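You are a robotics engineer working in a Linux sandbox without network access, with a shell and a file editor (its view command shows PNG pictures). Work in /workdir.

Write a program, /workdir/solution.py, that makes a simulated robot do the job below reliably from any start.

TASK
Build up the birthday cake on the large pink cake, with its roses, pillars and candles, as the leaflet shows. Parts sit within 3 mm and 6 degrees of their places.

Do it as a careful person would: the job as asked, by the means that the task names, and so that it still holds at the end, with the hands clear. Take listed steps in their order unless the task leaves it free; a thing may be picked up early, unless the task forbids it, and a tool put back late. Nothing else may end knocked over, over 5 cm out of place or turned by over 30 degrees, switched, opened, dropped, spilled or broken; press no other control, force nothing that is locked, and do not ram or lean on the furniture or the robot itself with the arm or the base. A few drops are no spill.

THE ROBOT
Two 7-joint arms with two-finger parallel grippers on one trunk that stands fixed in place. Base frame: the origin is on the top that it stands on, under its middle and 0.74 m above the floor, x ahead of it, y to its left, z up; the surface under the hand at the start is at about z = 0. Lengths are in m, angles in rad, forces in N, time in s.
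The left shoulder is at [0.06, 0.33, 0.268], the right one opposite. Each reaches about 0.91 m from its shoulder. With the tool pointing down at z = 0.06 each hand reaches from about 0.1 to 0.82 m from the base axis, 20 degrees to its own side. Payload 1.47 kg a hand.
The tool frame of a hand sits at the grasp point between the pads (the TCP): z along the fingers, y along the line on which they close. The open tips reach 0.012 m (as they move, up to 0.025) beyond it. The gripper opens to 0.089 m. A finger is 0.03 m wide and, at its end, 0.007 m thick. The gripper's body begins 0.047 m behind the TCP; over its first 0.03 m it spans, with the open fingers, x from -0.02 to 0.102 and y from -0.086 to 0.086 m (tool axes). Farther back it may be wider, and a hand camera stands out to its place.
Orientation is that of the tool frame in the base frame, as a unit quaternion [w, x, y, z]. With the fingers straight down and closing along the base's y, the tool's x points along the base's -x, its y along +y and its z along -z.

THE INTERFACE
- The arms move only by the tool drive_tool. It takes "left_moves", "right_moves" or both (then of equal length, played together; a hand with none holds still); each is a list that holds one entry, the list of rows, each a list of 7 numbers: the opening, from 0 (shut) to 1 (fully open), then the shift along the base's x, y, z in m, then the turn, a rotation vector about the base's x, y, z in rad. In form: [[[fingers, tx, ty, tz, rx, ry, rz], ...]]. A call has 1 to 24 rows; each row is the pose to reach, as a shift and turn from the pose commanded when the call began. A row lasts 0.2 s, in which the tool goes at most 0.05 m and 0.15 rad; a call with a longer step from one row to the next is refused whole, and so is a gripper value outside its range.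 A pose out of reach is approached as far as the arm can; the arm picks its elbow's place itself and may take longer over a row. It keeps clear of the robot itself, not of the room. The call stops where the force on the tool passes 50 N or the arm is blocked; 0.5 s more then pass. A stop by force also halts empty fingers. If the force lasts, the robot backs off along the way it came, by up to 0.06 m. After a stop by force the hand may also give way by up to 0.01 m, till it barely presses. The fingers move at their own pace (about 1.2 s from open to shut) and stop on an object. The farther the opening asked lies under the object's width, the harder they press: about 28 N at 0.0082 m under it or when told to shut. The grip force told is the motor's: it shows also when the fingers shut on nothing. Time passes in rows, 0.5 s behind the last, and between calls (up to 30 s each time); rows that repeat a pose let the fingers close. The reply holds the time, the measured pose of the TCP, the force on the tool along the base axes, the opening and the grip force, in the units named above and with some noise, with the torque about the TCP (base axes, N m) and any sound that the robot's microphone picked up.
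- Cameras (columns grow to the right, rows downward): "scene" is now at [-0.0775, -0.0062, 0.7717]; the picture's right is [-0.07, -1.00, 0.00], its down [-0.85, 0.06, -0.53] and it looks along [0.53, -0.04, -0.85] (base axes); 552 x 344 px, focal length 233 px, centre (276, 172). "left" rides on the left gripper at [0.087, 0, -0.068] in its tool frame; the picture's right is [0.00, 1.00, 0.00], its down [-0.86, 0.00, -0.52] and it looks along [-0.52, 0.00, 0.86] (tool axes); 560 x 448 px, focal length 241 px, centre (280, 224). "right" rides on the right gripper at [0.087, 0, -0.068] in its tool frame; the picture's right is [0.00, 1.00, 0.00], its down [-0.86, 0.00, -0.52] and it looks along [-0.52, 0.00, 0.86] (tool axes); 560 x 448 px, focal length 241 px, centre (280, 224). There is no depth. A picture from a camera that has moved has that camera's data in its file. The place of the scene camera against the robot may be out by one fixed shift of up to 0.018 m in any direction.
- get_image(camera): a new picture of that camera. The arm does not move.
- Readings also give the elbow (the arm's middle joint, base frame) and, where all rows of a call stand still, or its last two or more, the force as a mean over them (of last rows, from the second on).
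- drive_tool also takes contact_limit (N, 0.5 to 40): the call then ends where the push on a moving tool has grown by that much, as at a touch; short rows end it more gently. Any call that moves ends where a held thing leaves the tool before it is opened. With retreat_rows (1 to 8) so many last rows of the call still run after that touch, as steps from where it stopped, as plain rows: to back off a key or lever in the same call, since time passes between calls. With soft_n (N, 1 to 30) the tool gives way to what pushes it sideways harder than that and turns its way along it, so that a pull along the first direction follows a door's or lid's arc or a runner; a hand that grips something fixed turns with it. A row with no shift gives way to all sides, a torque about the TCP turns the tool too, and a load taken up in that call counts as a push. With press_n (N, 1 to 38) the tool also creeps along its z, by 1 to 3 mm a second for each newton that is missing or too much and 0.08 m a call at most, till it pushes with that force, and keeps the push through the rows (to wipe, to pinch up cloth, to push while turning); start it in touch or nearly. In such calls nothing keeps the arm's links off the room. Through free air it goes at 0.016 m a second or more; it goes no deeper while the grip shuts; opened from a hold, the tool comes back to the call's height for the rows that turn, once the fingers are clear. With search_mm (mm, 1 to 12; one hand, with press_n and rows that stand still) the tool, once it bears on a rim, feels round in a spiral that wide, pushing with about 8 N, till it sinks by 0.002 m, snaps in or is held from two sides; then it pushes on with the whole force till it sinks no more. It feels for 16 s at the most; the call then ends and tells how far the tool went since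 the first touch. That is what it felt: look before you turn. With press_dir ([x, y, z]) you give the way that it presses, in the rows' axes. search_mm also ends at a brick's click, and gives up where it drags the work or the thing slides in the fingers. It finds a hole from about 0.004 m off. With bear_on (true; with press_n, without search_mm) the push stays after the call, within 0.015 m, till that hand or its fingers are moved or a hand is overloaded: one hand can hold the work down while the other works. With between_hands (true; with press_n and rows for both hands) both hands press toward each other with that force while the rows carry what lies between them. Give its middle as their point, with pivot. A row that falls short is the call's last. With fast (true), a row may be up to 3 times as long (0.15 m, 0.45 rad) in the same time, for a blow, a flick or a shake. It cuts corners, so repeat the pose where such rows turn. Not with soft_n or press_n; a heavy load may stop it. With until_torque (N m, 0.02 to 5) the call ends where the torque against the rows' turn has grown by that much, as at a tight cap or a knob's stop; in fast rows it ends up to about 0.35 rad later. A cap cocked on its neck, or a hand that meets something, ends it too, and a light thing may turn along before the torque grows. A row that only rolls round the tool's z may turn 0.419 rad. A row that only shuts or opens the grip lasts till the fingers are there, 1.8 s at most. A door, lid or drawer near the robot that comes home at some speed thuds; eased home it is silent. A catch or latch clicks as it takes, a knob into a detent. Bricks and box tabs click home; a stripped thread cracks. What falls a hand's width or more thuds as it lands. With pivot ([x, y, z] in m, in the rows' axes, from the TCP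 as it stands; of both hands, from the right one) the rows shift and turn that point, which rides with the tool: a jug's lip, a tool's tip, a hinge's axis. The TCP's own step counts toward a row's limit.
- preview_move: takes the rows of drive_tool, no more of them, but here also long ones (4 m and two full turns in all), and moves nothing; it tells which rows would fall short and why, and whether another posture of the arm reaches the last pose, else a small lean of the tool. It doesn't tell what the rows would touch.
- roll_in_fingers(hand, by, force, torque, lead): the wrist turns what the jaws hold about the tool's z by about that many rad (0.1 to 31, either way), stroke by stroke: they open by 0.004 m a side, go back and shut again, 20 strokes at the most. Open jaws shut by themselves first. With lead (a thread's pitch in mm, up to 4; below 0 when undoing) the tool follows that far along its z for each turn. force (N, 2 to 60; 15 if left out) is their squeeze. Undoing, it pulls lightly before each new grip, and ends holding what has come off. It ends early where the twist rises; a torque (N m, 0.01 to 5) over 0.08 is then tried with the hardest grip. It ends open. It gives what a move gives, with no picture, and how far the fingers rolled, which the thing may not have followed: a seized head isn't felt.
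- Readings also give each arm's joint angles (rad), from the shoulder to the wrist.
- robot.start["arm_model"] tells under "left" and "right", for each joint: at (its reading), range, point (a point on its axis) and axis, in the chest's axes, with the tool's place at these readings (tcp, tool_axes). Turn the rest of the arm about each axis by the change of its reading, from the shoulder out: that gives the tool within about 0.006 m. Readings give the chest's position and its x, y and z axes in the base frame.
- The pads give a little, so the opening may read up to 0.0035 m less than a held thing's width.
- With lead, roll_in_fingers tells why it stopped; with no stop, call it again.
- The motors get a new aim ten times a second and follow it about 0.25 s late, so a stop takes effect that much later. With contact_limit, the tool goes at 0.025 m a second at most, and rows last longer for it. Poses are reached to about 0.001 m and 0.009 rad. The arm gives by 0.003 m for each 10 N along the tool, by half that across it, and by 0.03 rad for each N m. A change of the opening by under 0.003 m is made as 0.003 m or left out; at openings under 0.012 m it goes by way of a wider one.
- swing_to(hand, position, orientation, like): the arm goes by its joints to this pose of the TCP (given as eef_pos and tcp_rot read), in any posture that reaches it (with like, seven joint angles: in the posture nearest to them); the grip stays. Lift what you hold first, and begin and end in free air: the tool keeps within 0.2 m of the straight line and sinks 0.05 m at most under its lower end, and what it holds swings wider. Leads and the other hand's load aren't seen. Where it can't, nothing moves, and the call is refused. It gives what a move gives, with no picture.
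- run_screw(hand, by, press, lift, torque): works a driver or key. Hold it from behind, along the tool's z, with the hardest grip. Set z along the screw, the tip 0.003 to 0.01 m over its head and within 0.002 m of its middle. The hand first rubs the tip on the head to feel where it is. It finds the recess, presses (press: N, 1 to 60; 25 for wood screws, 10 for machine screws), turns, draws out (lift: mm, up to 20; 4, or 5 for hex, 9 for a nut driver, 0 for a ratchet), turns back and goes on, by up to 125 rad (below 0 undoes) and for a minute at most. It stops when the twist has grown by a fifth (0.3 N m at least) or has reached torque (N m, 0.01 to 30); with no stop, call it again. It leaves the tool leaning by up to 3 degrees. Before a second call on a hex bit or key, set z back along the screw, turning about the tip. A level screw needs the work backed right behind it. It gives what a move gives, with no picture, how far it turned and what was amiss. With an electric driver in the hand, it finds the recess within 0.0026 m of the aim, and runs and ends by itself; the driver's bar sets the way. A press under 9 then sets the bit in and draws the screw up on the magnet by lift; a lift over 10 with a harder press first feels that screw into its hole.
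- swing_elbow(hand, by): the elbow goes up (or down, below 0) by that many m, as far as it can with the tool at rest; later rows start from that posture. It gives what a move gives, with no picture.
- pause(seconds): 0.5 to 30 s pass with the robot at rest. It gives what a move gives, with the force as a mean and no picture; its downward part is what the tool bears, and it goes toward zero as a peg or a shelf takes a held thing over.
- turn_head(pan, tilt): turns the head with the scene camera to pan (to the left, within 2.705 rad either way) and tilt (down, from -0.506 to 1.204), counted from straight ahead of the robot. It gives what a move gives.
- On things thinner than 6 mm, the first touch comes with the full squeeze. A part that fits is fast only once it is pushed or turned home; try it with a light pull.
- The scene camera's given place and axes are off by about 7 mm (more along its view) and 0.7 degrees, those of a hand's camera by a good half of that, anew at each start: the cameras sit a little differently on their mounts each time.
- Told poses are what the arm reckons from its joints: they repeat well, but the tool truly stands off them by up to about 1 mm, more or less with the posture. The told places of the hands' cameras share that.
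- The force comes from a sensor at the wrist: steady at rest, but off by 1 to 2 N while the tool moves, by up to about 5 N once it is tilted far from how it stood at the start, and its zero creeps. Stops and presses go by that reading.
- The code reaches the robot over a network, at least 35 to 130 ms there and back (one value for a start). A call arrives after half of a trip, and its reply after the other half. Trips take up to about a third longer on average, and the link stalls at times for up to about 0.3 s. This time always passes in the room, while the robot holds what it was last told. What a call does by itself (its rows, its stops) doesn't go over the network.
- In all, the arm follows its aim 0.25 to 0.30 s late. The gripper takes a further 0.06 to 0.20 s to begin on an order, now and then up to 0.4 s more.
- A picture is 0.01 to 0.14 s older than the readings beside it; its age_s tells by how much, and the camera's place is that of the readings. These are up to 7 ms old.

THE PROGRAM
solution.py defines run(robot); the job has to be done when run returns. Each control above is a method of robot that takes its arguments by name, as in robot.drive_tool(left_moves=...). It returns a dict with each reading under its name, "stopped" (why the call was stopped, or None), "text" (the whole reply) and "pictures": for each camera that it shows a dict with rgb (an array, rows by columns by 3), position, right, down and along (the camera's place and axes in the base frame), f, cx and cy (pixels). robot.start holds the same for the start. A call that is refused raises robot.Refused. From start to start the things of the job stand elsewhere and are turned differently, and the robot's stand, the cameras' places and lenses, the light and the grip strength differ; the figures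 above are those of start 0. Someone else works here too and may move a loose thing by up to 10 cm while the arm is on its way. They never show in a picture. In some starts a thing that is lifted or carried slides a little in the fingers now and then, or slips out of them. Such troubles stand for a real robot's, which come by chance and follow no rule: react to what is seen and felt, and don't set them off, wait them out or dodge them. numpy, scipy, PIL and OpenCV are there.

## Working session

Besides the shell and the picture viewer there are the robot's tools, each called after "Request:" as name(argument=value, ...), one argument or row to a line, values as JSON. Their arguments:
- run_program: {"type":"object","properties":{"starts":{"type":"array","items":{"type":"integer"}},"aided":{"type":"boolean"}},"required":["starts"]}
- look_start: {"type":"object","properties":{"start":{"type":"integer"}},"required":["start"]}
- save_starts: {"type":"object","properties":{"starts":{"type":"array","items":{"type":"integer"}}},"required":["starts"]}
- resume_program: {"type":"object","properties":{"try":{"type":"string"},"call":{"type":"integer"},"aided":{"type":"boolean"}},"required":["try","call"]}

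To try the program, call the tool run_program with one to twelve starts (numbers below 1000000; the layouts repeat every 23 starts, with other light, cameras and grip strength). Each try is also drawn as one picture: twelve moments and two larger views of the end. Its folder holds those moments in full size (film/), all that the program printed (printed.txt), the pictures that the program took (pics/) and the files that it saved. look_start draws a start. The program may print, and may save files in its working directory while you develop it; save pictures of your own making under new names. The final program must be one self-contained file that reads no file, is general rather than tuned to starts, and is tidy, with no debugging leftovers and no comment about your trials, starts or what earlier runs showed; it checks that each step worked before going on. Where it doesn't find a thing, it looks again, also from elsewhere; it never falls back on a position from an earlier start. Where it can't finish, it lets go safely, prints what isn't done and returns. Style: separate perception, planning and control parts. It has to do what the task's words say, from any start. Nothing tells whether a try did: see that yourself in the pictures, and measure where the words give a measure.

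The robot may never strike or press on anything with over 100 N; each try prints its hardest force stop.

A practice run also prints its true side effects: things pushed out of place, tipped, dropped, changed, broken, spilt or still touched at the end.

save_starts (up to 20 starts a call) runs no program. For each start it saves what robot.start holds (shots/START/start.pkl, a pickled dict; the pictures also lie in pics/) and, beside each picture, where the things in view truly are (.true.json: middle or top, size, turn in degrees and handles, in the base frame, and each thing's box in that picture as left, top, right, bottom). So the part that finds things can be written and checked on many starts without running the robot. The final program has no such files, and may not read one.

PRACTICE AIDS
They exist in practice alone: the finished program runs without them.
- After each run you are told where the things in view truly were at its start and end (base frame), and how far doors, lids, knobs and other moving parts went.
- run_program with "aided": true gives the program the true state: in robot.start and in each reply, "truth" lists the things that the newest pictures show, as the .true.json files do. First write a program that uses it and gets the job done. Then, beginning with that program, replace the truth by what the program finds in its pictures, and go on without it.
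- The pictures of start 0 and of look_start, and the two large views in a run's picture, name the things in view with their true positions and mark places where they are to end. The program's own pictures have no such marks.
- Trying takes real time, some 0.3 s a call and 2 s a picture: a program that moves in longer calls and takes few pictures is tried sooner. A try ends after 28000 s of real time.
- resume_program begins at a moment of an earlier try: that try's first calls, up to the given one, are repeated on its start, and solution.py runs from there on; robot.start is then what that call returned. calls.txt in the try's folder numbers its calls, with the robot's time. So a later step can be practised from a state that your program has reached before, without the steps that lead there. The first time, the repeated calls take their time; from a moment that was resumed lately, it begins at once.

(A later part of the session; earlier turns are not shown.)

Request:
run_program(
  starts=[25,32,35,39,41,23,24,26,29,30,34,36],
  aided=true,
)

```text
start 25: the program ran to its end; ended at 1362 s after 886 calls; force stops 0; side effects: none; picture: runs/022_start25/film.png
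truly, at the start (base frame, m): large pink cake middle [0.462, 0.155, 0.049], turned 0.0 degrees; spiked cake pillar middle [0.672, -0.207, 0.013], turned 110.0 degrees; spiked cake pillar middle [0.375, -0.003, 0.021], turned 103.0 degrees; spiked cake pillar middle [0.424, -0.15, 0.021], turned 175.0 degrees; spiked cake pillar middle [0.323, -0.065, 0.011], turned -179.0 degrees; red sugar rose middle [0.528, -0.149, 0.029], turned 17.0 degrees; yellow sugar rose middle [0.611, -0.272, 0.029], turned -80.0 degrees; red sugar rose middle [0.583, -0.167, 0.025], turned -175.0 degrees; yellow sugar rose middle [0.48, -0.148, 0.029], turned -40.0 degrees; red sugar rose middle [0.619, -0.008, 0.029], turned -45.0 degrees; yellow sugar rose middle [0.494, -0.201, 0.029], turned 118.0 degrees; separator plate middle [0.51, -0.041, 0.03], turned 88.0 degrees; small white cake middle [0.468, 0.441, 0.066], turned 88.0 degrees; gold candle holder middle [0.653, 0.299, 0.027], turned 177.0 degrees; blue twist candle middle [0.64, 0.359, 0.039], turned 88.0 degrees; gold candle holder middle [0.627, 0.252, 0.027], turned -130.0 degrees
truly, at the end (base frame, m): large pink cake middle [0.462, 0.155, 0.049], turned 0.0 degrees; spiked cake pillar middle [0.49, 0.126, 0.101], turned 146.0 degrees; spiked cake pillar middle [0.49, 0.183, 0.101], turned -38.0 degrees; spiked cake pillar middle [0.434, 0.127, 0.101], turned 23.0 degrees; red sugar rose middle [0.424, 0.22, 0.086], turned -62.0 degrees; yellow sugar rose middle [0.5, 0.09, 0.086], turned -43.0 degrees; red sugar rose middle [0.425, 0.09, 0.086], turned -161.0 degrees; yellow sugar rose middle [0.387, 0.155, 0.086], turned -134.0 degrees; red sugar rose middle [0.537, 0.156, 0.086], turned 24.0 degrees; yellow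 sugar rose middle [0.5, 0.22, 0.086], turned 156.0 degrees; small white cake middle [0.461, 0.156, 0.17], turned 90.0 degrees; gold candle holder middle [0.44, 0.134, 0.196], turned -127.0 degrees; blue twist candle middle [0.439, 0.134, 0.229], turned 169.0 degrees; gold candle holder middle [0.44, 0.177, 0.196], turned -160.0 degrees; blue twist candle middle [0.483, 0.135, 0.229], turned 170.0 degrees; gold candle holder middle [0.483, 0.135, 0.196], turned 75.0 degrees
[]

start 32: the program ran to its end; ended at 2826 s after 1745 calls; force stops 0; side effects: none; picture: runs/022_start32/film.png
truly, at the start (base frame, m): large pink cake middle [0.463, -0.032, 0.049], turned 135.0 degrees; spiked cake pillar middle [0.64, -0.078, 0.022], turned 151.0 degrees; spiked cake pillar middle [0.567, -0.204, 0.022], turned -58.0 degrees; spiked cake pillar middle [0.711, -0.161, 0.021], turned -133.0 degrees; spiked cake pillar middle [0.751, -0.207, 0.021], turned 54.0 degrees; red sugar rose middle [0.856, -0.215, 0.029], turned 148.0 degrees; yellow sugar rose middle [0.568, 0.09, 0.019], turned -74.0 degrees; red sugar rose middle [0.627, -0.239, 0.029], turned 180.0 degrees; yellow sugar rose middle [0.764, -0.261, 0.031], turned 135.0 degrees; red sugar rose middle [0.815, -0.256, 0.029], turned -105.0 degrees; yellow sugar rose middle [0.394, -0.172, 0.029], turned -69.0 degrees; separator plate middle [0.727, -0.377, 0.025], turned -74.0 degrees; small white cake middle [0.216, 0.131, 0.066], turned 135.0 degrees; gold candle holder middle [0.315, 0.077, 0.027], turned 45.0 degrees; blue twist candle middle [0.392, 0.202, 0.039], turned 135.0 degrees; gold candle holder middle [0.301, 0.003, 0.027], turned -74.0 degrees
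truly, at the end (base frame, m): large pink cake middle [0.463, -0.032, 0.049], turned 135.0 degrees; spiked cake pillar middle [0.464, 0.009, 0.101], turned -53.0 degrees; spiked cake pillar middle [0.503, -0.031, 0.101], turned 174.0 degrees; yellow sugar rose middle [0.391, -0.051, 0.086], turned -115.0 degrees; red sugar rose middle [0.536, -0.012, 0.086], turned 164.0 degrees; red sugar rose middle [0.445, -0.104, 0.086], turned 32.0 degrees; yellow sugar rose middle [0.482, 0.041, 0.086], turned 0.0 degrees; small white cake middle [0.464, -0.031, 0.17], turned 134.0 degrees; blue twist candle middle [0.286, 0.308, 0.039], turned 135.0 degrees; cake leaflet middle [0.402, -0.499, 0.133], turned 118.0 degrees; slate grey cake board middle [0.463, -0.032, 0.023], turned 135.0 degrees
t = self.choose(seats)
                       ~~~~~~~~~~~^^^^^^^
  File "solution.py", line 2820, in g
    r=f(*a,**k)
  File "solution.py", line 2593, in choose
    raise Lost(next(seat.shape for seat in seats if self.scout.lacking(seat.shape)), seats[0].mouth)
<run_path>.Lost: a candle is missing

['candle']

start 35: the program ran to its end; ended at 1346 s after 925 calls; force stops 0; side effects: none; picture: runs/022_start35/film.png
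truly, at the start (base frame, m): large pink cake middle [0.451, -0.032, 0.049], turned 135.0 degrees; spiked cake pillar middle [0.559, -0.409, 0.011], turned -131.0 degrees; spiked cake pillar middle [0.692, -0.116, 0.021], turned -31.0 degrees; spiked cake pillar middle [0.634, -0.292, 0.027], turned 140.0 degrees; spiked cake pillar middle [0.665, -0.291, 0.021], turned -157.0 degrees; red sugar rose middle [0.471, -0.23, 0.029], turned -146.0 degrees; yellow sugar rose middle [0.617, -0.262, 0.029], turned 129.0 degrees; red sugar rose middle [0.784, -0.148, 0.016], turned -14.0 degrees; yellow sugar rose middle [0.659, -0.42, 0.016], turned -141.0 degrees; red sugar rose middle [0.69, -0.245, 0.029], turned 126.0 degrees; yellow sugar rose middle [0.555, 0.061, 0.029], turned -43.0 degrees; separator plate middle [0.586, -0.166, 0.03], turned 135.0 degrees; small white cake middle [0.203, 0.131, 0.066], turned 135.0 degrees; gold candle holder middle [0.232, 0.009, 0.027], turned 96.0 degrees; blue twist candle middle [0.38, 0.201, 0.039], turned 135.0 degrees; gold candle holder middle [0.341, 0.071, 0.027], turned -147.0 degrees
truly, at the end (base frame, m): large pink cake middle [0.451, -0.032, 0.049], turned 135.0 degrees; spiked cake pillar middle [0.451, 0.008, 0.101], turned 173.0 degrees; spiked cake pillar middle [0.491, -0.032, 0.101], turned -97.0 degrees; red sugar rose middle [0.397, 0.021, 0.086], turned 170.0 degrees; yellow sugar rose middle [0.378, -0.052, 0.086], turned 109.0 degrees; red sugar rose middle [0.524, -0.013, 0.086], turned -50.0 degrees; yellow sugar rose middle [0.504, -0.085, 0.086], turned -129.0 degrees; red sugar rose middle [0.432, -0.104, 0.086], turned 69.0 degrees; yellow sugar rose middle [0.471, 0.041, 0.086], turned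 -166.0 degrees; small white cake middle [0.452, -0.033, 0.17], turned 137.0 degrees; gold candle holder middle [0.45, -0.003, 0.196], turned -157.0 degrees; blue twist candle middle [0.482, -0.032, 0.229], turned -156.0 degrees; gold candle holder middle [0.422, -0.034, 0.196], turned -115.0 degrees; blue twist candle middle [0.449, -0.004, 0.229], turned 123.0 degrees; gold candle holder middle [0.452, -0.064, 0.196], turned -23.0 degrees; blue twist candle middle [0.422, -0.035, 0.229], turned 85.0 degrees
[]

start 39: the program ran to its end; ended at 1324 s after 907 calls; force stops 0; side effects: none; picture: runs/022_start39/film.png
truly, at the start (base frame, m): large pink cake middle [0.463, -0.032, 0.049], turned 135.0 degrees; spiked cake pillar middle [0.828, -0.269, 0.036], turned 31.0 degrees; spiked cake pillar middle [0.641, -0.263, 0.022], turned 140.0 degrees; spiked cake pillar middle [0.777, -0.31, 0.022], turned 136.0 degrees; spiked cake pillar middle [0.47, -0.337, 0.011], turned 60.0 degrees; red sugar rose middle [0.696, -0.089, 0.029], turned 29.0 degrees; yellow sugar rose middle [0.67, -0.331, 0.029], turned 26.0 degrees; red sugar rose middle [0.809, -0.159, 0.019], turned -51.0 degrees; yellow sugar rose middle [0.633, -0.42, 0.019], turned 164.0 degrees; red sugar rose middle [0.658, -0.109, 0.029], turned -50.0 degrees; yellow sugar rose middle [0.733, -0.185, 0.024], turned -40.0 degrees; separator plate middle [0.598, -0.166, 0.03], turned 135.0 degrees; small white cake middle [0.216, 0.131, 0.066], turned 135.0 degrees; gold candle holder middle [0.619, 0.01, 0.027], turned -157.0 degrees; blue twist candle middle [0.392, 0.202, 0.039], turned 135.0 degrees; gold candle holder middle [0.327, 0.03, 0.027], turned -98.0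 degrees
truly, at the end (base frame, m): large pink cake middle [0.463, -0.032, 0.049], turned 135.0 degrees; spiked cake pillar middle [0.503, -0.031, 0.101], turned 143.0 degrees; spiked cake pillar middle [0.463, 0.009, 0.101], turned 128.0 degrees; red sugar rose middle [0.443, -0.104, 0.086], turned 86.0 degrees; yellow sugar rose middle [0.483, 0.041, 0.086], turned 83.0 degrees; yellow sugar rose middle [0.516, -0.084, 0.086], turned -143.0 degrees; red sugar rose middle [0.41, 0.021, 0.086], turned -162.0 degrees; yellow sugar rose middle [0.391, -0.051, 0.086], turned -87.0 degrees; small white cake middle [0.464, -0.031, 0.17], turned 137.0 degrees; gold candle holder middle [0.462, -0.002, 0.196], turned 116.0 degrees; blue twist candle middle [0.462, -0.002, 0.229], turned 100.0 degrees; gold candle holder middle [0.433, -0.032, 0.196], turned -77.0 degrees; blue twist candle middle [0.433, -0.032, 0.229], turned -114.0 degrees; gold candle holder middle [0.494, -0.03, 0.196], turned -104.0 degrees; blue twist candle middle [0.495, -0.03, 0.229], turned -7.0 degrees; gold candle holder middle [0.465, -0.061, 0.196], turned 88.0 degrees
[]

start 41: the program ran to its end; ended at 1498 s after 953 calls; force stops 0; side effects: none; picture: runs/022_start41/film.png
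truly, at the start (base frame, m): large pink cake middle [0.5, 0.041, 0.049], turned 43.0 degrees; spiked cake pillar middle [0.707, -0.363, 0.021], turned -169.0 degrees; spiked cake pillar middle [0.575, -0.339, 0.021], turned -120.0 degrees; spiked cake pillar middle [0.729, -0.079, 0.019], turned 90.0 degrees; spiked cake pillar middle [0.691, -0.021, 0.014], turned -41.0 degrees; red sugar rose middle [0.744, -0.322, 0.029], turned -92.0 degrees; yellow sugar rose middle [0.643, -0.059, 0.029], turned -146.0 degrees; red sugar rose middle [0.689, -0.119, 0.029], turned 105.0 degrees; yellow sugar rose middle [0.632, -0.438, 0.01], turned 136.0 degrees; red sugar rose middle [0.458, -0.235, 0.029], turned 170.0 degrees; yellow sugar rose middle [0.852, -0.227, 0.029], turned 133.0 degrees; separator plate middle [0.598, -0.166, 0.03], turned 135.0 degrees; small white cake middle [0.216, 0.131, 0.066], turned 135.0 degrees; gold candle holder middle [0.391, 0.313, 0.017], turned 57.0 degrees; blue twist candle middle [0.392, 0.202, 0.039], turned 135.0 degrees; gold candle holder middle [0.244, -0.015, 0.027], turned 42.0 degrees
truly, at the end (base frame, m): large pink cake middle [0.5, 0.04, 0.049], turned 43.0 degrees; spiked cake pillar middle [0.54, 0.039, 0.101], turned -114.0 degrees; spiked cake pillar middle [0.501, 0.08, 0.101], turned 109.0 degrees; red sugar rose middle [0.428, 0.063, 0.086], turned 1.0 degrees; yellow sugar rose middle [0.445, -0.011, 0.086], turned -91.0 degrees; red sugar rose middle [0.555, 0.092, 0.086], turned -125.0 degrees; yellow sugar rose middle [0.572, 0.019, 0.086], turned 28.0 degrees; yellow sugar rose middle [0.483, 0.114, 0.086], turned -97.0 degrees; small white cake middle [0.499, 0.04, 0.17], turned 132.0 degrees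; gold candle holder middle [0.53, 0.039, 0.196], turned -12.0 degrees; blue twist candle middle [0.471, 0.042, 0.229], turned 171.0 degrees; gold candle holder middle [0.47, 0.042, 0.196], turned 90.0 degrees; blue twist candle middle [0.499, 0.011, 0.229], turned 170.0 degrees; gold candle holder middle [0.501, 0.07, 0.196], turned -148.0 degrees; blue twist candle middle [0.53, 0.039, 0.228], turned 16.0 degrees; gold candle holder middle [0.499, 0.011, 0.196], turned 164.0 degrees
[]

start 23: the program ran to its end; ended at 1295 s after 847 calls; force stops 1, the hardest at 50 N; side effects: none; picture: runs/022_start23/film.png
truly, at the start (base frame, m): large pink cake middle [0.456, -0.016, 0.049], turned 134.0 degrees; spiked cake pillar middle [0.681, -0.339, 0.021], turned 29.0 degrees; spiked cake pillar middle [0.679, -0.394, 0.036], turned 171.0 degrees; spiked cake pillar middle [0.6, -0.216, 0.021], turned -135.0 degrees; spiked cake pillar middle [0.489, -0.196, 0.021], turned -62.0 degrees; red sugar rose middle [0.602, 0.039, 0.029], turned -90.0 degrees; yellow sugar rose middle [0.756, -0.119, 0.029], turned -81.0 degrees; red sugar rose middle [0.691, -0.298, 0.029], turned -112.0 degrees; yellow sugar rose middle [0.753, -0.299, 0.029], turned -87.0 degrees; red sugar rose middle [0.42, -0.187, 0.029], turned -119.0 degrees; yellow sugar rose middle [0.82, -0.173, 0.019], turned 124.0 degrees; separator plate middle [0.662, -0.074, 0.03], turned 43.0 degrees; small white cake middle [0.213, 0.153, 0.066], turned 134.0 degrees; gold candle holder middle [0.575, 0.068, 0.027], turned 122.0 degrees; blue twist candle middle [0.392, 0.219, 0.039], turned 134.0 degrees; gold candle holder middle [0.264, -0.017, 0.027], turned -87.0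 degrees
truly, at the end (base frame, m): large pink cake middle [0.456, -0.017, 0.049], turned 134.0 degrees; spiked cake pillar middle [0.457, 0.023, 0.101], turned -9.0 degrees; spiked cake pillar middle [0.496, -0.019, 0.101], turned -114.0 degrees; red sugar rose middle [0.529, 0.001, 0.086], turned -143.0 degrees; yellow sugar rose middle [0.478, 0.055, 0.086], turned -21.0 degrees; red sugar rose middle [0.405, 0.037, 0.086], turned 149.0 degrees; small white cake middle [0.456, -0.018, 0.17], turned 133.0 degrees; gold candle holder middle [0.426, -0.018, 0.196], turned -90.0 degrees; blue twist candle middle [0.486, -0.019, 0.228], turned 80.0 degrees; gold candle holder middle [0.457, 0.012, 0.196], turned 15.0 degrees; blue twist candle middle [0.457, 0.011, 0.229], turned -114.0 degrees; gold candle holder middle [0.486, -0.019, 0.196], turned -10.0 degrees; blue twist candle middle [0.427, -0.018, 0.229], turned 65.0 degrees; gold candle holder middle [0.455, -0.049, 0.196], turned 103.0 degrees; blue twist candle middle [0.455, -0.05, 0.228], turned -115.0 degrees; cake leaflet middle [0.431, -0.47, 0.133], turned 144.0 degrees
[]

start 24: the program ran to its end; ended at 1200 s after 832 calls; force stops 0; side effects: none; picture: runs/022_start24/film.png
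truly, at the start (base frame, m): large pink cake middle [0.463, -0.021, 0.049], turned 134.0 degrees; spiked cake pillar middle [0.545, -0.332, 0.036], turned 128.0 degrees; spiked cake pillar middle [0.637, -0.428, 0.036], turned -59.0 degrees; spiked cake pillar middle [0.773, -0.084, 0.011], turned -137.0 degrees; spiked cake pillar middle [0.651, -0.284, 0.021], turned 132.0 degrees; red sugar rose middle [0.848, -0.246, 0.019], turned -64.0 degrees; yellow sugar rose middle [0.695, -0.067, 0.029], turned -57.0 degrees; red sugar rose middle [0.711, -0.299, 0.029], turned 82.0 degrees; yellow sugar rose middle [0.75, -0.336, 0.019], turned -157.0 degrees; red sugar rose middle [0.496, -0.255, 0.029], turned -143.0 degrees; yellow sugar rose middle [0.416, -0.187, 0.029], turned 101.0 degrees; separator plate middle [0.595, -0.158, 0.03], turned 134.0 degrees; small white cake middle [0.219, 0.146, 0.066], turned 134.0 degrees; gold candle holder middle [0.298, 0.01, 0.027], turned 143.0 degrees; blue twist candle middle [0.397, 0.214, 0.039], turned 134.0 degrees; gold candle holder middle [0.315, 0.068, 0.027], turned 36.0 degrees
truly, at the end (base frame, m): large pink cake middle [0.463, -0.021, 0.049], turned 134.0 degrees; spiked cake pillar middle [0.423, -0.02, 0.101], turned -163.0 degrees; spiked cake pillar middle [0.464, 0.019, 0.101], turned 173.0 degrees; spiked cake pillar middle [0.503, -0.023, 0.101], turned 85.0 degrees; red sugar rose middle [0.411, 0.033, 0.086], turned 44.0 degrees; yellow sugar rose middle [0.485, 0.051, 0.086], turned -85.0 degrees; red sugar rose middle [0.536, -0.003, 0.086], turned 43.0 degrees; yellow sugar rose middle [0.515, -0.075, 0.086], turned -106.0 degrees; red sugar rose middle [0.443, -0.094, 0.086], turned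 -93.0 degrees; yellow sugar rose middle [0.39, -0.039, 0.086], turned 45.0 degrees; small white cake middle [0.464, -0.022, 0.17], turned 132.0 degrees; gold candle holder middle [0.463, -0.052, 0.196], turned 103.0 degrees; blue twist candle middle [0.467, 0.008, 0.229], turned 108.0 degrees; gold candle holder middle [0.495, -0.023, 0.196], turned -169.0 degrees; blue twist candle middle [0.436, -0.02, 0.229], turned 170.0 degrees; gold candle holder middle [0.467, 0.008, 0.196], turned 95.0 degrees
[]

start 26: the program ran to its end; ended at 1266 s after 838 calls; force stops 0; side effects: none; picture: runs/022_start26/film.png
truly, at the start (base frame, m): large pink cake middle [0.463, -0.032, 0.049], turned 135.0 degrees; spiked cake pillar middle [0.429, -0.236, 0.014], turned -23.0 degrees; spiked cake pillar middle [0.404, -0.177, 0.019], turned 152.0 degrees; spiked cake pillar middle [0.569, -0.234, 0.021], turned 46.0 degrees; spiked cake pillar middle [0.578, -0.368, 0.036], turned -131.0 degrees; red sugar rose middle [0.679, -0.402, 0.029], turned -12.0 degrees; yellow sugar rose middle [0.82, -0.166, 0.019], turned -25.0 degrees; red sugar rose middle [0.761, -0.314, 0.029], turned -71.0 degrees; yellow sugar rose middle [0.631, -0.301, 0.029], turned 85.0 degrees; red sugar rose middle [0.648, -0.007, 0.029], turned 141.0 degrees; yellow sugar rose middle [0.689, -0.062, 0.029], turned -42.0 degrees; separator plate middle [0.598, -0.166, 0.03], turned 135.0 degrees; small white cake middle [0.216, 0.131, 0.066], turned 135.0 degrees; gold candle holder middle [0.487, 0.142, 0.027], turned 162.0 degrees; blue twist candle middle [0.392, 0.202, 0.039], turned 135.0 degrees; gold candle holder middle [0.18, 0.026, 0.017], turned 130.0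 degrees
truly, at the end (base frame, m): large pink cake middle [0.463, -0.032, 0.049], turned 135.0 degrees; spiked cake pillar middle [0.463, 0.008, 0.101], turned -57.0 degrees; spiked cake pillar middle [0.503, -0.032, 0.101], turned 36.0 degrees; spiked cake pillar middle [0.423, -0.031, 0.101], turned 114.0 degrees; red sugar rose middle [0.41, 0.021, 0.086], turned -15.0 degrees; yellow sugar rose middle [0.516, -0.085, 0.086], turned -67.0 degrees; red sugar rose middle [0.443, -0.104, 0.086], turned 121.0 degrees; yellow sugar rose middle [0.391, -0.051, 0.086], turned 129.0 degrees; red sugar rose middle [0.536, -0.013, 0.086], turned 20.0 degrees; yellow sugar rose middle [0.482, 0.041, 0.086], turned -60.0 degrees; small white cake middle [0.462, -0.032, 0.17], turned 134.0 degrees; gold candle holder middle [0.432, -0.031, 0.196], turned 5.0 degrees; blue twist candle middle [0.492, -0.033, 0.229], turned -81.0 degrees; gold candle holder middle [0.492, -0.033, 0.196], turned 137.0 degrees; blue twist candle middle [0.431, -0.03, 0.229], turned -114.0 degrees; gold candle holder middle [0.461, -0.062, 0.196], turned 69.0 degrees
[]

start 29: the program ran to its end; ended at 1295 s after 893 calls; force stops 0; side effects: none; picture: runs/022_start29/film.png
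truly, at the start (base frame, m): large pink cake middle [0.519, 0.19, 0.049], turned 3.0 degrees; spiked cake pillar middle [0.535, -0.338, 0.011], turned 108.0 degrees; spiked cake pillar middle [0.489, -0.127, 0.021], turned 53.0 degrees; spiked cake pillar middle [0.586, -0.248, 0.02], turned -11.0 degrees; spiked cake pillar middle [0.324, -0.075, 0.011], turned -175.0 degrees; red sugar rose middle [0.398, -0.277, 0.019], turned -120.0 degrees; yellow sugar rose middle [0.457, -0.242, 0.029], turned 14.0 degrees; red sugar rose middle [0.435, -0.185, 0.029], turned 172.0 degrees; yellow sugar rose middle [0.633, -0.056, 0.029], turned 0.0 degrees; red sugar rose middle [0.611, -0.319, 0.011], turned -12.0 degrees; yellow sugar rose middle [0.617, -0.006, 0.029], turned -157.0 degrees; separator plate middle [0.505, -0.04, 0.03], turned 90.0 degrees; small white cake middle [0.445, 0.44, 0.066], turned 90.0 degrees; gold candle holder middle [0.273, 0.286, 0.008], turned 83.0 degrees; blue twist candle middle [0.62, 0.365, 0.039], turned 90.0 degrees; gold candle holder middle [0.363, 0.22, 0.027], turned -88.0 degrees
truly, at the end (base frame, m): large pink cake middle [0.519, 0.19, 0.049], turned 3.0 degrees; spiked cake pillar middle [0.492, 0.161, 0.101], turned -168.0 degrees; spiked cake pillar middle [0.546, 0.22, 0.101], turned 146.0 degrees; spiked cake pillar middle [0.548, 0.164, 0.101], turned 175.0 degrees; spiked cake pillar middle [0.49, 0.217, 0.101], turned -40.0 degrees; red sugar rose middle [0.485, 0.124, 0.086], turned 14.0 degrees; yellow sugar rose middle [0.444, 0.187, 0.086], turned 24.0 degrees; red sugar rose middle [0.478, 0.254, 0.086], turned -93.0 degrees; red sugar rose middle [0.594, 0.194, 0.086], turned -171.0 degrees; yellow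 sugar rose middle [0.553, 0.258, 0.086], turned -100.0 degrees; small white cake middle [0.519, 0.192, 0.17], turned 93.0 degrees; gold candle holder middle [0.541, 0.171, 0.196], turned 143.0 degrees; blue twist candle middle [0.538, 0.214, 0.229], turned -124.0 degrees; gold candle holder middle [0.538, 0.214, 0.196], turned -48.0 degrees; blue twist candle middle [0.497, 0.211, 0.229], turned -4.0 degrees; gold candle holder middle [0.5, 0.169, 0.196], turned 164.0 degrees
[]

start 30: the program ran to its end; ended at 1267 s after 860 calls; force stops 0; side effects: none; picture: runs/022_start30/film.png
truly, at the start (base frame, m): large pink cake middle [0.466, -0.032, 0.049], turned 135.0 degrees; spiked cake pillar middle [0.786, -0.33, 0.014], turned 105.0 degrees; spiked cake pillar middle [0.541, -0.328, 0.036], turned -30.0 degrees; spiked cake pillar middle [0.49, -0.235, 0.021], turned 179.0 degrees; spiked cake pillar middle [0.635, -0.45, 0.011], turned 77.0 degrees; red sugar rose middle [0.73, -0.368, 0.019], turned 4.0 degrees; yellow sugar rose middle [0.682, -0.083, 0.029], turned 3.0 degrees; red sugar rose middle [0.632, -0.277, 0.029], turned -166.0 degrees; yellow sugar rose middle [0.683, -0.322, 0.029], turned 12.0 degrees; red sugar rose middle [0.613, 0.043, 0.019], turned -163.0 degrees; yellow sugar rose middle [0.712, -0.285, 0.029], turned -96.0 degrees; separator plate middle [0.602, -0.165, 0.03], turned 135.0 degrees; small white cake middle [0.218, 0.129, 0.066], turned 135.0 degrees; gold candle holder middle [0.354, -0.191, 0.017], turned -170.0 degrees; blue twist candle middle [0.394, 0.201, 0.039], turned 135.0 degrees; gold candle holder middle [0.577, 0.063, 0.018], turned -50.0 degrees
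truly, at the end (base frame, m): large pink cake middle [0.466, -0.032, 0.049], turned 136.0 degrees; spiked cake pillar middle [0.467, 0.008, 0.101], turned 129.0 degrees; spiked cake pillar middle [0.507, -0.031, 0.101], turned -51.0 degrees; spiked cake pillar middle [0.467, -0.072, 0.101], turned -143.0 degrees; red sugar rose middle [0.448, -0.104, 0.086], turned -10.0 degrees; yellow sugar rose middle [0.52, -0.084, 0.086], turned -17.0 degrees; red sugar rose middle [0.413, 0.021, 0.086], turned -70.0 degrees; yellow sugar rose middle [0.485, 0.041, 0.086], turned 62.0 degrees; red sugar rose middle [0.539, -0.011, 0.086], turned 148.0 degrees; yellow sugar rose middle [0.394, -0.052, 0.086], turned 165.0 degrees; small white cake middle [0.467, -0.031, 0.17], turned 137.0 degrees; gold candle holder middle [0.497, -0.03, 0.196], turned -102.0 degrees; blue twist candle middle [0.498, -0.03, 0.229], turned -78.0 degrees; gold candle holder middle [0.469, -0.062, 0.196], turned 165.0 degrees; blue twist candle middle [0.465, -0.002, 0.229], turned 132.0 degrees; gold candle holder middle [0.438, -0.033, 0.196], turned 153.0 degrees
[]

start 34: the program ran to its end; ended at 1244 s after 862 calls; force stops 0; side effects: none; picture: runs/022_start34/film.png
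truly, at the start (base frame, m): large pink cake middle [0.502, 0.144, 0.049], turned 90.0 degrees; spiked cake pillar middle [0.505, -0.169, 0.022], turned 158.0 degrees; spiked cake pillar middle [0.428, -0.249, 0.021], turned -16.0 degrees; spiked cake pillar middle [0.323, -0.181, 0.011], turned 7.0 degrees; spiked cake pillar middle [0.329, 0.222, 0.011], turned -10.0 degrees; red sugar rose middle [0.641, -0.156, 0.029], turned -30.0 degrees; yellow sugar rose middle [0.428, -0.163, 0.029], turned 142.0 degrees; red sugar rose middle [0.514, -0.258, 0.029], turned 28.0 degrees; yellow sugar rose middle [0.584, -0.272, 0.029], turned -38.0 degrees; red sugar rose middle [0.659, -0.259, 0.019], turned -54.0 degrees; yellow sugar rose middle [0.66, 0.088, 0.019], turned 26.0 degrees; separator plate middle [0.503, -0.046, 0.03], turned 90.0 degrees; small white cake middle [0.441, 0.434, 0.066], turned 90.0 degrees; gold candle holder middle [0.597, 0.304, 0.027], turned -2.0 degrees; blue twist candle middle [0.616, 0.36, 0.039], turned 90.0 degrees; gold candle holder middle [0.651, 0.25, 0.027], turned -21.0 degrees
truly, at the end (base frame, m): large pink cake middle [0.502, 0.144, 0.049], turned 90.0 degrees; spiked cake pillar middle [0.53, 0.172, 0.101], turned 125.0 degrees; spiked cake pillar middle [0.53, 0.115, 0.101], turned 173.0 degrees; spiked cake pillar middle [0.474, 0.172, 0.101], turned 7.0 degrees; red sugar rose middle [0.568, 0.107, 0.086], turned 57.0 degrees; yellow sugar rose middle [0.437, 0.181, 0.086], turned 127.0 degrees; red sugar rose middle [0.502, 0.219, 0.086], turned 70.0 degrees; yellow sugar rose middle [0.567, 0.182, 0.086], turned 128.0 degrees; red sugar rose middle [0.438, 0.106, 0.086], turned -28.0 degrees; yellow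 sugar rose middle [0.503, 0.069, 0.086], turned -99.0 degrees; small white cake middle [0.502, 0.144, 0.17], turned 91.0 degrees; gold candle holder middle [0.481, 0.164, 0.196], turned -79.0 degrees; blue twist candle middle [0.524, 0.164, 0.229], turned 68.0 degrees; blue twist candle middle [0.482, 0.123, 0.229], turned -20.0 degrees; gold candle holder middle [0.524, 0.165, 0.196], turned 174.0 degrees; blue twist candle middle [0.48, 0.165, 0.229], turned -6.0 degrees
[]

start 36: the program ran to its end; ended at 1230 s after 866 calls; force stops 0; side effects: none; picture: runs/022_start36/film.png
truly, at the start (base frame, m): large pink cake middle [0.428, -0.055, 0.049], turned 132.0 degrees; spiked cake pillar middle [0.579, -0.449, 0.019], turned -86.0 degrees; spiked cake pillar middle [0.643, -0.336, 0.022], turned -144.0 degrees; spiked cake pillar middle [0.586, -0.015, 0.019], turned -60.0 degrees; spiked cake pillar middle [0.599, -0.289, 0.022], turned 143.0 degrees; red sugar rose middle [0.664, -0.121, 0.029], turned 116.0 degrees; yellow sugar rose middle [0.672, -0.368, 0.029], turned 41.0 degrees; red sugar rose middle [0.772, -0.293, 0.029], turned 100.0 degrees; yellow sugar rose middle [0.447, -0.411, 0.014], turned -26.0 degrees; red sugar rose middle [0.641, -0.426, 0.029], turned 138.0 degrees; yellow sugar rose middle [0.802, -0.239, 0.016], turned 138.0 degrees; separator plate middle [0.556, -0.195, 0.03], turned 132.0 degrees; small white cake middle [0.188, 0.119, 0.066], turned 132.0 degrees; gold candle holder middle [0.581, -0.103, 0.027], turned 37.0 degrees; blue twist candle middle [0.368, 0.181, 0.039], turned 132.0 degrees; gold candle holder middle [0.327, 0.074, 0.027], turned 116.0 degrees
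truly, at the end (base frame, m): large pink cake middle [0.428, -0.055, 0.049], turned 132.0 degrees; spiked cake pillar middle [0.388, -0.053, 0.101], turned 137.0 degrees; spiked cake pillar middle [0.429, -0.015, 0.101], turned -42.0 degrees; spiked cake pillar middle [0.468, -0.057, 0.101], turned 125.0 degrees; red sugar rose middle [0.501, -0.039, 0.086], turned 86.0 degrees; yellow sugar rose middle [0.354, -0.071, 0.086], turned 106.0 degrees; red sugar rose middle [0.405, -0.126, 0.086], turned -80.0 degrees; red sugar rose middle [0.377, 0.0, 0.086], turned 59.0 degrees; yellow sugar rose middle [0.45, 0.017, 0.086], turned 3.0 degrees; small white cake middle [0.427, -0.055, 0.17], turned 131.0 degrees; blue twist candle middle [0.458, -0.057, 0.229], turned 1.0 degrees; gold candle holder middle [0.429, -0.024, 0.196], turned 116.0 degrees; blue twist candle middle [0.398, -0.053, 0.229], turned -119.0 degrees; gold candle holder middle [0.425, -0.085, 0.196], turned 47.0 degrees; blue twist candle middle [0.429, -0.024, 0.229], turned -118.0 degrees; blue twist candle middle [0.426, -0.085, 0.229], turned 151.0 degrees
[]
```

```bash
cd /workdir; python3 - <<'E'
import cv2,numpy as np
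a=cv2.imread('/workdir/runs/022_start24/film.png'); print(a.shape); b=cv2.imread('/workdir/start0/pics/000_scene.png'); print(b.shape)
h=a.shape[0]; c=a[int(h*0.55):]; c=cv2.resize(c,None,fx=1300/c.shape[1],fy=1300/c.shape[1],interpolation=cv2.INTER_AREA)
cv2.imwrite('/workdir/tmp/m.png',c)
E
ls runs/022_start24 | grep -vE '^(view|state|held)'; ls shots/0 shots/0/pics; python3 -c "
import json;d=json.load(open('/workdir/shots/0/pics/000_scene.true.json'));print(type(d), d.keys() if isinstance(d,dict) else '');L=d if isinstance(d,list) else d[list(d)[0]];print({k for t in L for k in t})"
```

```text
(1000, 1280, 3)
(344, 552, 3)
calls.txt
film
film.png
log.txt
pics
printed.txt
solution.py
shots/0:
pics
start.pkl

shots/0/pics:
000_left.json
000_left.png
000_left.true.json
000_right.json
000_right.png
000_right.true.json
000_scene.json
000_scene.png
000_scene.true.json
<class 'dict'> dict_keys(['time_s', 'things'])Traceback (most recent call last):
  File "<string>", line 2, in <module>
    import json;d=json.load(open('/workdir/shots/0/pics/000_scene.true.json'));print(type(d), d.keys() if isinstance(d,dict) else '');L=d if isinstance(d,list) else d[list(d)[0]];print({k for t in L for k in t})
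                                                                                                                                                                                                     ^
TypeError: 'float' object is not iterable
```

View /workdir/tmp/m.png

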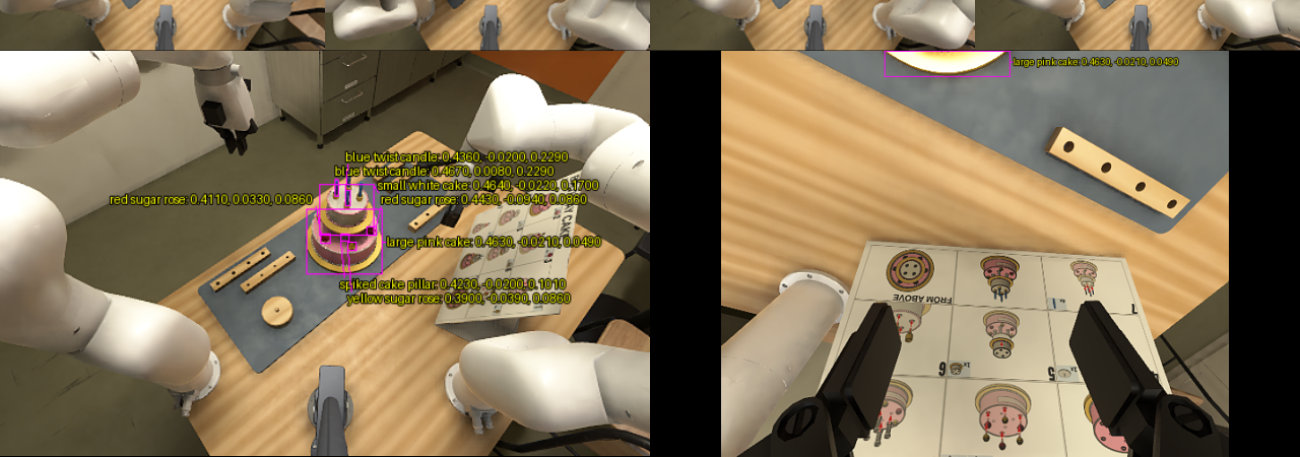

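```bash
cd /workdir && ls && ls tmp | head -100 && wc -l src/*.py && cat tmp/sum.py && cat tmp/lg.sh
```

```text
__pycache__
pics
runs
shots
solution.py
src
start0
tmp
all.sh
base.py
build.sh
cal0.pkl
cal1.pkl
cal11.pkl
cal13.pkl
cal18.pkl
cal19.pkl
cal2.pkl
cal3.pkl
cal4.pkl
cal6.pkl
cal7.pkl
cal9.pkl
dev.py
devlog.py
dry.py
e.py
e1.py
e2.py
e3.py
e4.py
e5.py
e6.py
e7.py
e8.py
e9.py
ed.py
exp_survey.py
fake.py
g_old.py
geo.py
insp.py
kin.py
l0.png
l1.png
lay0.pkl
lay1.pkl
lay11.pkl
lay13.pkl
lay18.pkl
lay19.pkl
lay2.pkl
lay3.pkl
lay4.pkl
lay6.pkl
lay7.pkl
lay9.pkl
lg.sh
load.py
m.png
m2.png
mont.py
mos.npy
o1
o1.txt
o2
o2.txt
parts0.pkl
parts1.pkl
parts11.pkl
parts13.pkl
parts18.pkl
parts19.pkl
parts2.pkl
parts3.pkl
parts4.pkl
parts6.pkl
parts7.pkl
parts9.pkl
planeview.py
r0.py
r1.py
r2.py
res.sh
s.png
src_bak1
src_bak2
src_bak3
sum.py
t1.py
t10.py
t11.py
t12.py
t13.py
t14.py
t15.py
t16.py
t17.py
t2.py
t20.py
t21.py
t22.py
t23.py
t24.py
t25.py
t26.py
t27.py
t28.py
   205 src/a_geometry.py
   135 src/b_robot.py
   261 src/c_world.py
   143 src/d_view.py
    72 src/e_scene.py
   108 src/f_cakes.py
   187 src/g_parts.py
   117 src/h_marks.py
   201 src/m_plan.py
   277 src/n_grasp.py
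    83 src/o_cradle.py
   212 src/r_motion.py
   330 src/s_scout.py
    99 src/t_bear.py
   346 src/u_job.py
     9 src/z_run.py
  2785 total
import sys,re,glob
for f in sorted(glob.glob(f'/workdir/runs/{sys.argv[1]}_start*/log.txt'),key=lambda p:int(p.split('start')[1].split('/')[0])):
    if len(sys.argv)>2 and f.split('start')[1].split('/')[0] not in sys.argv[2:]: continue
    out=[];n=0;last=None;rep=0
    for l in open(f):
        m=re.match(r'   #(\d+)',l); w=None
        if m:
            n=m.group(1)
            if 'STOPPED' in l and 'contact_limit' not in l: w='HARDSTOP'
            elif 'STOPPED' in l: w='touch'+re.search(r'limit=([\d]+)',l).group(1)
        elif 'REFUSED' in l: w='refused'
        elif l.startswith('!! TROUBLE'): w='['+l[11:].strip()[:46]+']'
        elif l.startswith('* plan') and '> None' in l: w='lay'
        elif l.startswith('* SEATED'):
            k=l.split()[2]; w=k[0] if k not in('plate',) else 'PLATE'
        elif l.startswith('* TAMP'): w='tamp'
        elif l.startswith('* MOVED'): w='MOVED('+l.split()[2]+')'
        elif l.startswith('* held'):
            m=re.search(r'err \[(.*?)\] tilt (\d+)/(\d+) fit ([-\d.]+)',l)
            if m:
                e=max(abs(float(x)) for x in m.group(1).split())
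                if e>1.6 or int(m.group(2))>5 or int(m.group(3))>5 or float(m.group(4))<.2: w=f'held({e},{m.group(2)}/{m.group(3)},{m.group(4)})'
        elif l.startswith('Traceback'): w='END'
        elif l.startswith('* NOTE'): w=l[7:].strip()
        if w:
            if len(w)==1 or w=='PLATE': out.append(w)
            elif w in [o.split('@')[0] for o in out[-3:]] and w[0]=='[': out[-1]+='+'
            else: out.append(f'{w}@{n}')
    print(f.split('/')[-2][9:]+':',' '.join(out))
# usage: lg.sh run from to
awk -v a=$2 -v b=$3 '/^   #/{n=substr($1,2)+0} n>=a && n<=b' /workdir/runs/$1/log.txt | grep -vE ' pause | get_image |^\* found' | sed -E 's/ q=\[[^]]*\]//g;s/rt=[0-9]* cpu=[0-9.]* t=[0-9.]* *//;s/drive_tool/drv/;s/contact_limit/cl/;s/ +/ /g;s/stopped in row ([0-9]+).*changed by/r\1/;s/swing_to (left|right) err=[^]]*\] dq=[0-9.]*/sw \1/' | cut -c1-${4:-150}
```

```bash
cd /workdir && OMP_NUM_THREADS=1 python tmp/sum.py 022 2>&1 | cut -c1-220 | head -150
```

```text
23: r r r y MOVED(separator)@197 y y R p p refused@356 p p R MOVED(separator)@437 MOVED(separator)@446 MOVED(separator)@461 PLATE MOVED(small)@498 SMALL@501 HARDSTOP@511 [Setback the left arm was stopped: stopped (lef]@5
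24: lay@61 refused@72 touch3@78 r r r y y y R p p p held(1.8,0/0,0.56)@427 p R MOVED(separator)@460 MOVED(separator)@468 MOVED(separator)@482 PLATE MOVED(small)@521 SMALL@525 h held(35.7,1/0,0.65)@587 h h held(37.1,1/0,0
25: r y r y touch3@234 y lay@242 drag@242 touch6@248 lay@255 drag@255 touch6@260 refused@279 r R MOVED(cake)@303 p p lay@384 touch3@398 MOVED(cake)@404 refused@419 p lay@438 refused@473 refused@473 refused@475 p R MOVED(
26: r r r y y y R refused@287 p refused@327 p p p R MOVED(separator)@440 MOVED(separator)@449 MOVED(separator)@461 PLATE MOVED(small)@498 SMALL@501 h held(36.1,6/0,0.67)@562 held(37.0,0/0,0.65)@568 h held(36.8,1/0,0.66)@
29: lay@64 r y r y y r R refused@318 refused@319 p p held(1.9,3/1,0.58)@410 p held(2.9,2/0,0.55)@449 touch3@452 p R MOVED(separator)@485 MOVED(separator)@493 MOVED(separator)@505 PLATE MOVED(small)@542 SMALL@545 lay@552 
30: r r r y y held(1.9,1/0,0.56)@253 y R held(1.7,1/1,0.55)@292 p p refused@356 p p R MOVED(separator)@435 MOVED(separator)@444 MOVED(separator)@456 PLATE MOVED(small)@493 SMALL@496 lay@504 refused@516 refused@516 touch3
32: r r r y y [Lost a yellow rose is missing]@260 lay@277 y R refused@358 p p p lay@451 drag@451 touch6@457 lay@466 drag@466 p R MOVED(separator)@530 MOVED(separator)@539 touch3@549 MOVED(separator)@554 PLATE MOVED(small
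34: r r y y r y R refused@284 refused@285 p HARDSTOP@324 [Setback the left arm was stopped: stopped (lef]@324 [Lost a pillar is missing]@325 p p lay@412 refused@448 p R MOVED(separator)@494 MOVED(separator)@502 MOVED(sep
35: y r r r y y R lay@280 lay@303 [Lost a pillar is missing]@330 p p p refused@504 p R MOVED(separator)@551 MOVED(separator)@560 MOVED(separator)@572 PLATE MOVED(small)@611 SMALL@615 held(206.2,0/0,0.71)@639 h h h h R he
36: held(0.8,16/12,0.61)@83 y y r r r y R lay@304 touch3@318 refused@339 p p p p R MOVED(separator)@492 MOVED(separator)@500 MOVED(separator)@513 PLATE MOVED(small)@550 SMALL@553 h h h h R c c held(33.0,0/0,0.42)@806 c c
39: r r r y touch3@226 touch3@230 touch3@234 y lay@257 drag@257 touch6@262 lay@269 drag@269 lay@281 y R refused@358 p lay@383 refused@417 touch3@428 p refused@456 touch3@467 p p R MOVED(separator)@533 MOVED(separator)@54
41: lay@62 y r r y y r R lay@297 p p p lay@428 drag@428 touch6@433 lay@440 refused@477 held(2.4,1/5,0.56)@485 touch3@488 p R MOVED(separator)@526 MOVED(separator)@535 MOVED(separator)@550 PLATE MOVED(small)@588 SMALL@592
```

```bash
cd /workdir && OMP_NUM_THREADS=1 python tmp/sum.py 022 2>&1 | sed -E 's/.*(SMALL@)/\1/' | cut -c1-600
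```

```text
SMALL@501 HARDSTOP@511 [Setback the left arm was stopped: stopped (lef]@511 MOVED(separator)@514 h h h lay@625 h R c c held(30.2,0/0,0.38)@782 c held(31.9,0/0,0.36)@818 c R R DONE@846
SMALL@525 h held(35.7,1/0,0.65)@587 h h held(37.1,1/0,0.70)@657 h R held(235.6,1/0,0.43)@693 c c held(59.8,1/0,0.43)@768 c c R R DONE@831
SMALL@579 held(208.4,1/0,0.72)@605 h h h h R c held(222.3,1/0,0.50)@783 c held(44.7,0/0,0.44)@817 c c R R DONE@881
SMALL@501 h held(36.1,6/0,0.67)@562 held(37.0,0/0,0.65)@568 h held(36.8,1/0,0.66)@603 h h R c held(32.7,1/0,0.42)@732 c held(31.8,0/0,0.46)@775 c c R R DONE@836
SMALL@545 lay@552 h h held(40.9,1/0,0.65)@667 h held(40.1,0/0,0.69)@702 h R held(222.3,5/0,0.45)@739 held(220.3,1/0,0.46)@745 c c held(43.3,0/0,0.43)@828 c held(40.7,1/0,0.41)@869 c R R DONE@891
SMALL@496 lay@504 refused@516 refused@516 touch3@522 held(2.3,1/1,0.64)@549 h lay@566 touch3@583 h h held(37.4,8/0,0.68)@679 held(0.7,0/8,0.65)@685 h R held(1.7,1/0,0.40)@723 c held(31.7,1/0,0.50)@759 c c held(32.2,1/0,0.43)@828 c R R DONE@857
SMALL@595 held(1.0,6/1,0.63)@622 held(1.2,1/7,0.61)@628 h h h h R c c [Lost a candle is missing]@851 held(32.7,1/0,0.39)@946 c++++++++++++ END@1742 UNDONE@1744
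SMALL@556 held(206.4,4/0,0.70)@580 h held(205.6,1/0,0.65)@614 h h h R c c held(43.5,0/0,0.41)@798 c held(43.1,1/0,0.41)@834 c R R DONE@859
SMALL@615 held(206.2,0/0,0.71)@639 h h h h R held(2.6,5/0,0.47)@789 held(2.3,1/5,0.40)@795 c held(31.3,0/0,0.42)@829 c held(31.2,0/0,0.41)@864 c held(31.0,1/0,0.24)@900 c R R DONE@924
SMALL@553 h h h h R c c held(33.0,0/0,0.42)@806 c c R R DONE@865
SMALL@594 h h h h R held(231.6,0/0,0.29)@769 c c c c R R DONE@904
SMALL@592 lay@598 [Lost a holder is missing]@602 lay@618 refused@630 h h h h R c held(219.5,1/0,0.44)@849 c c c R R DONE@951
```

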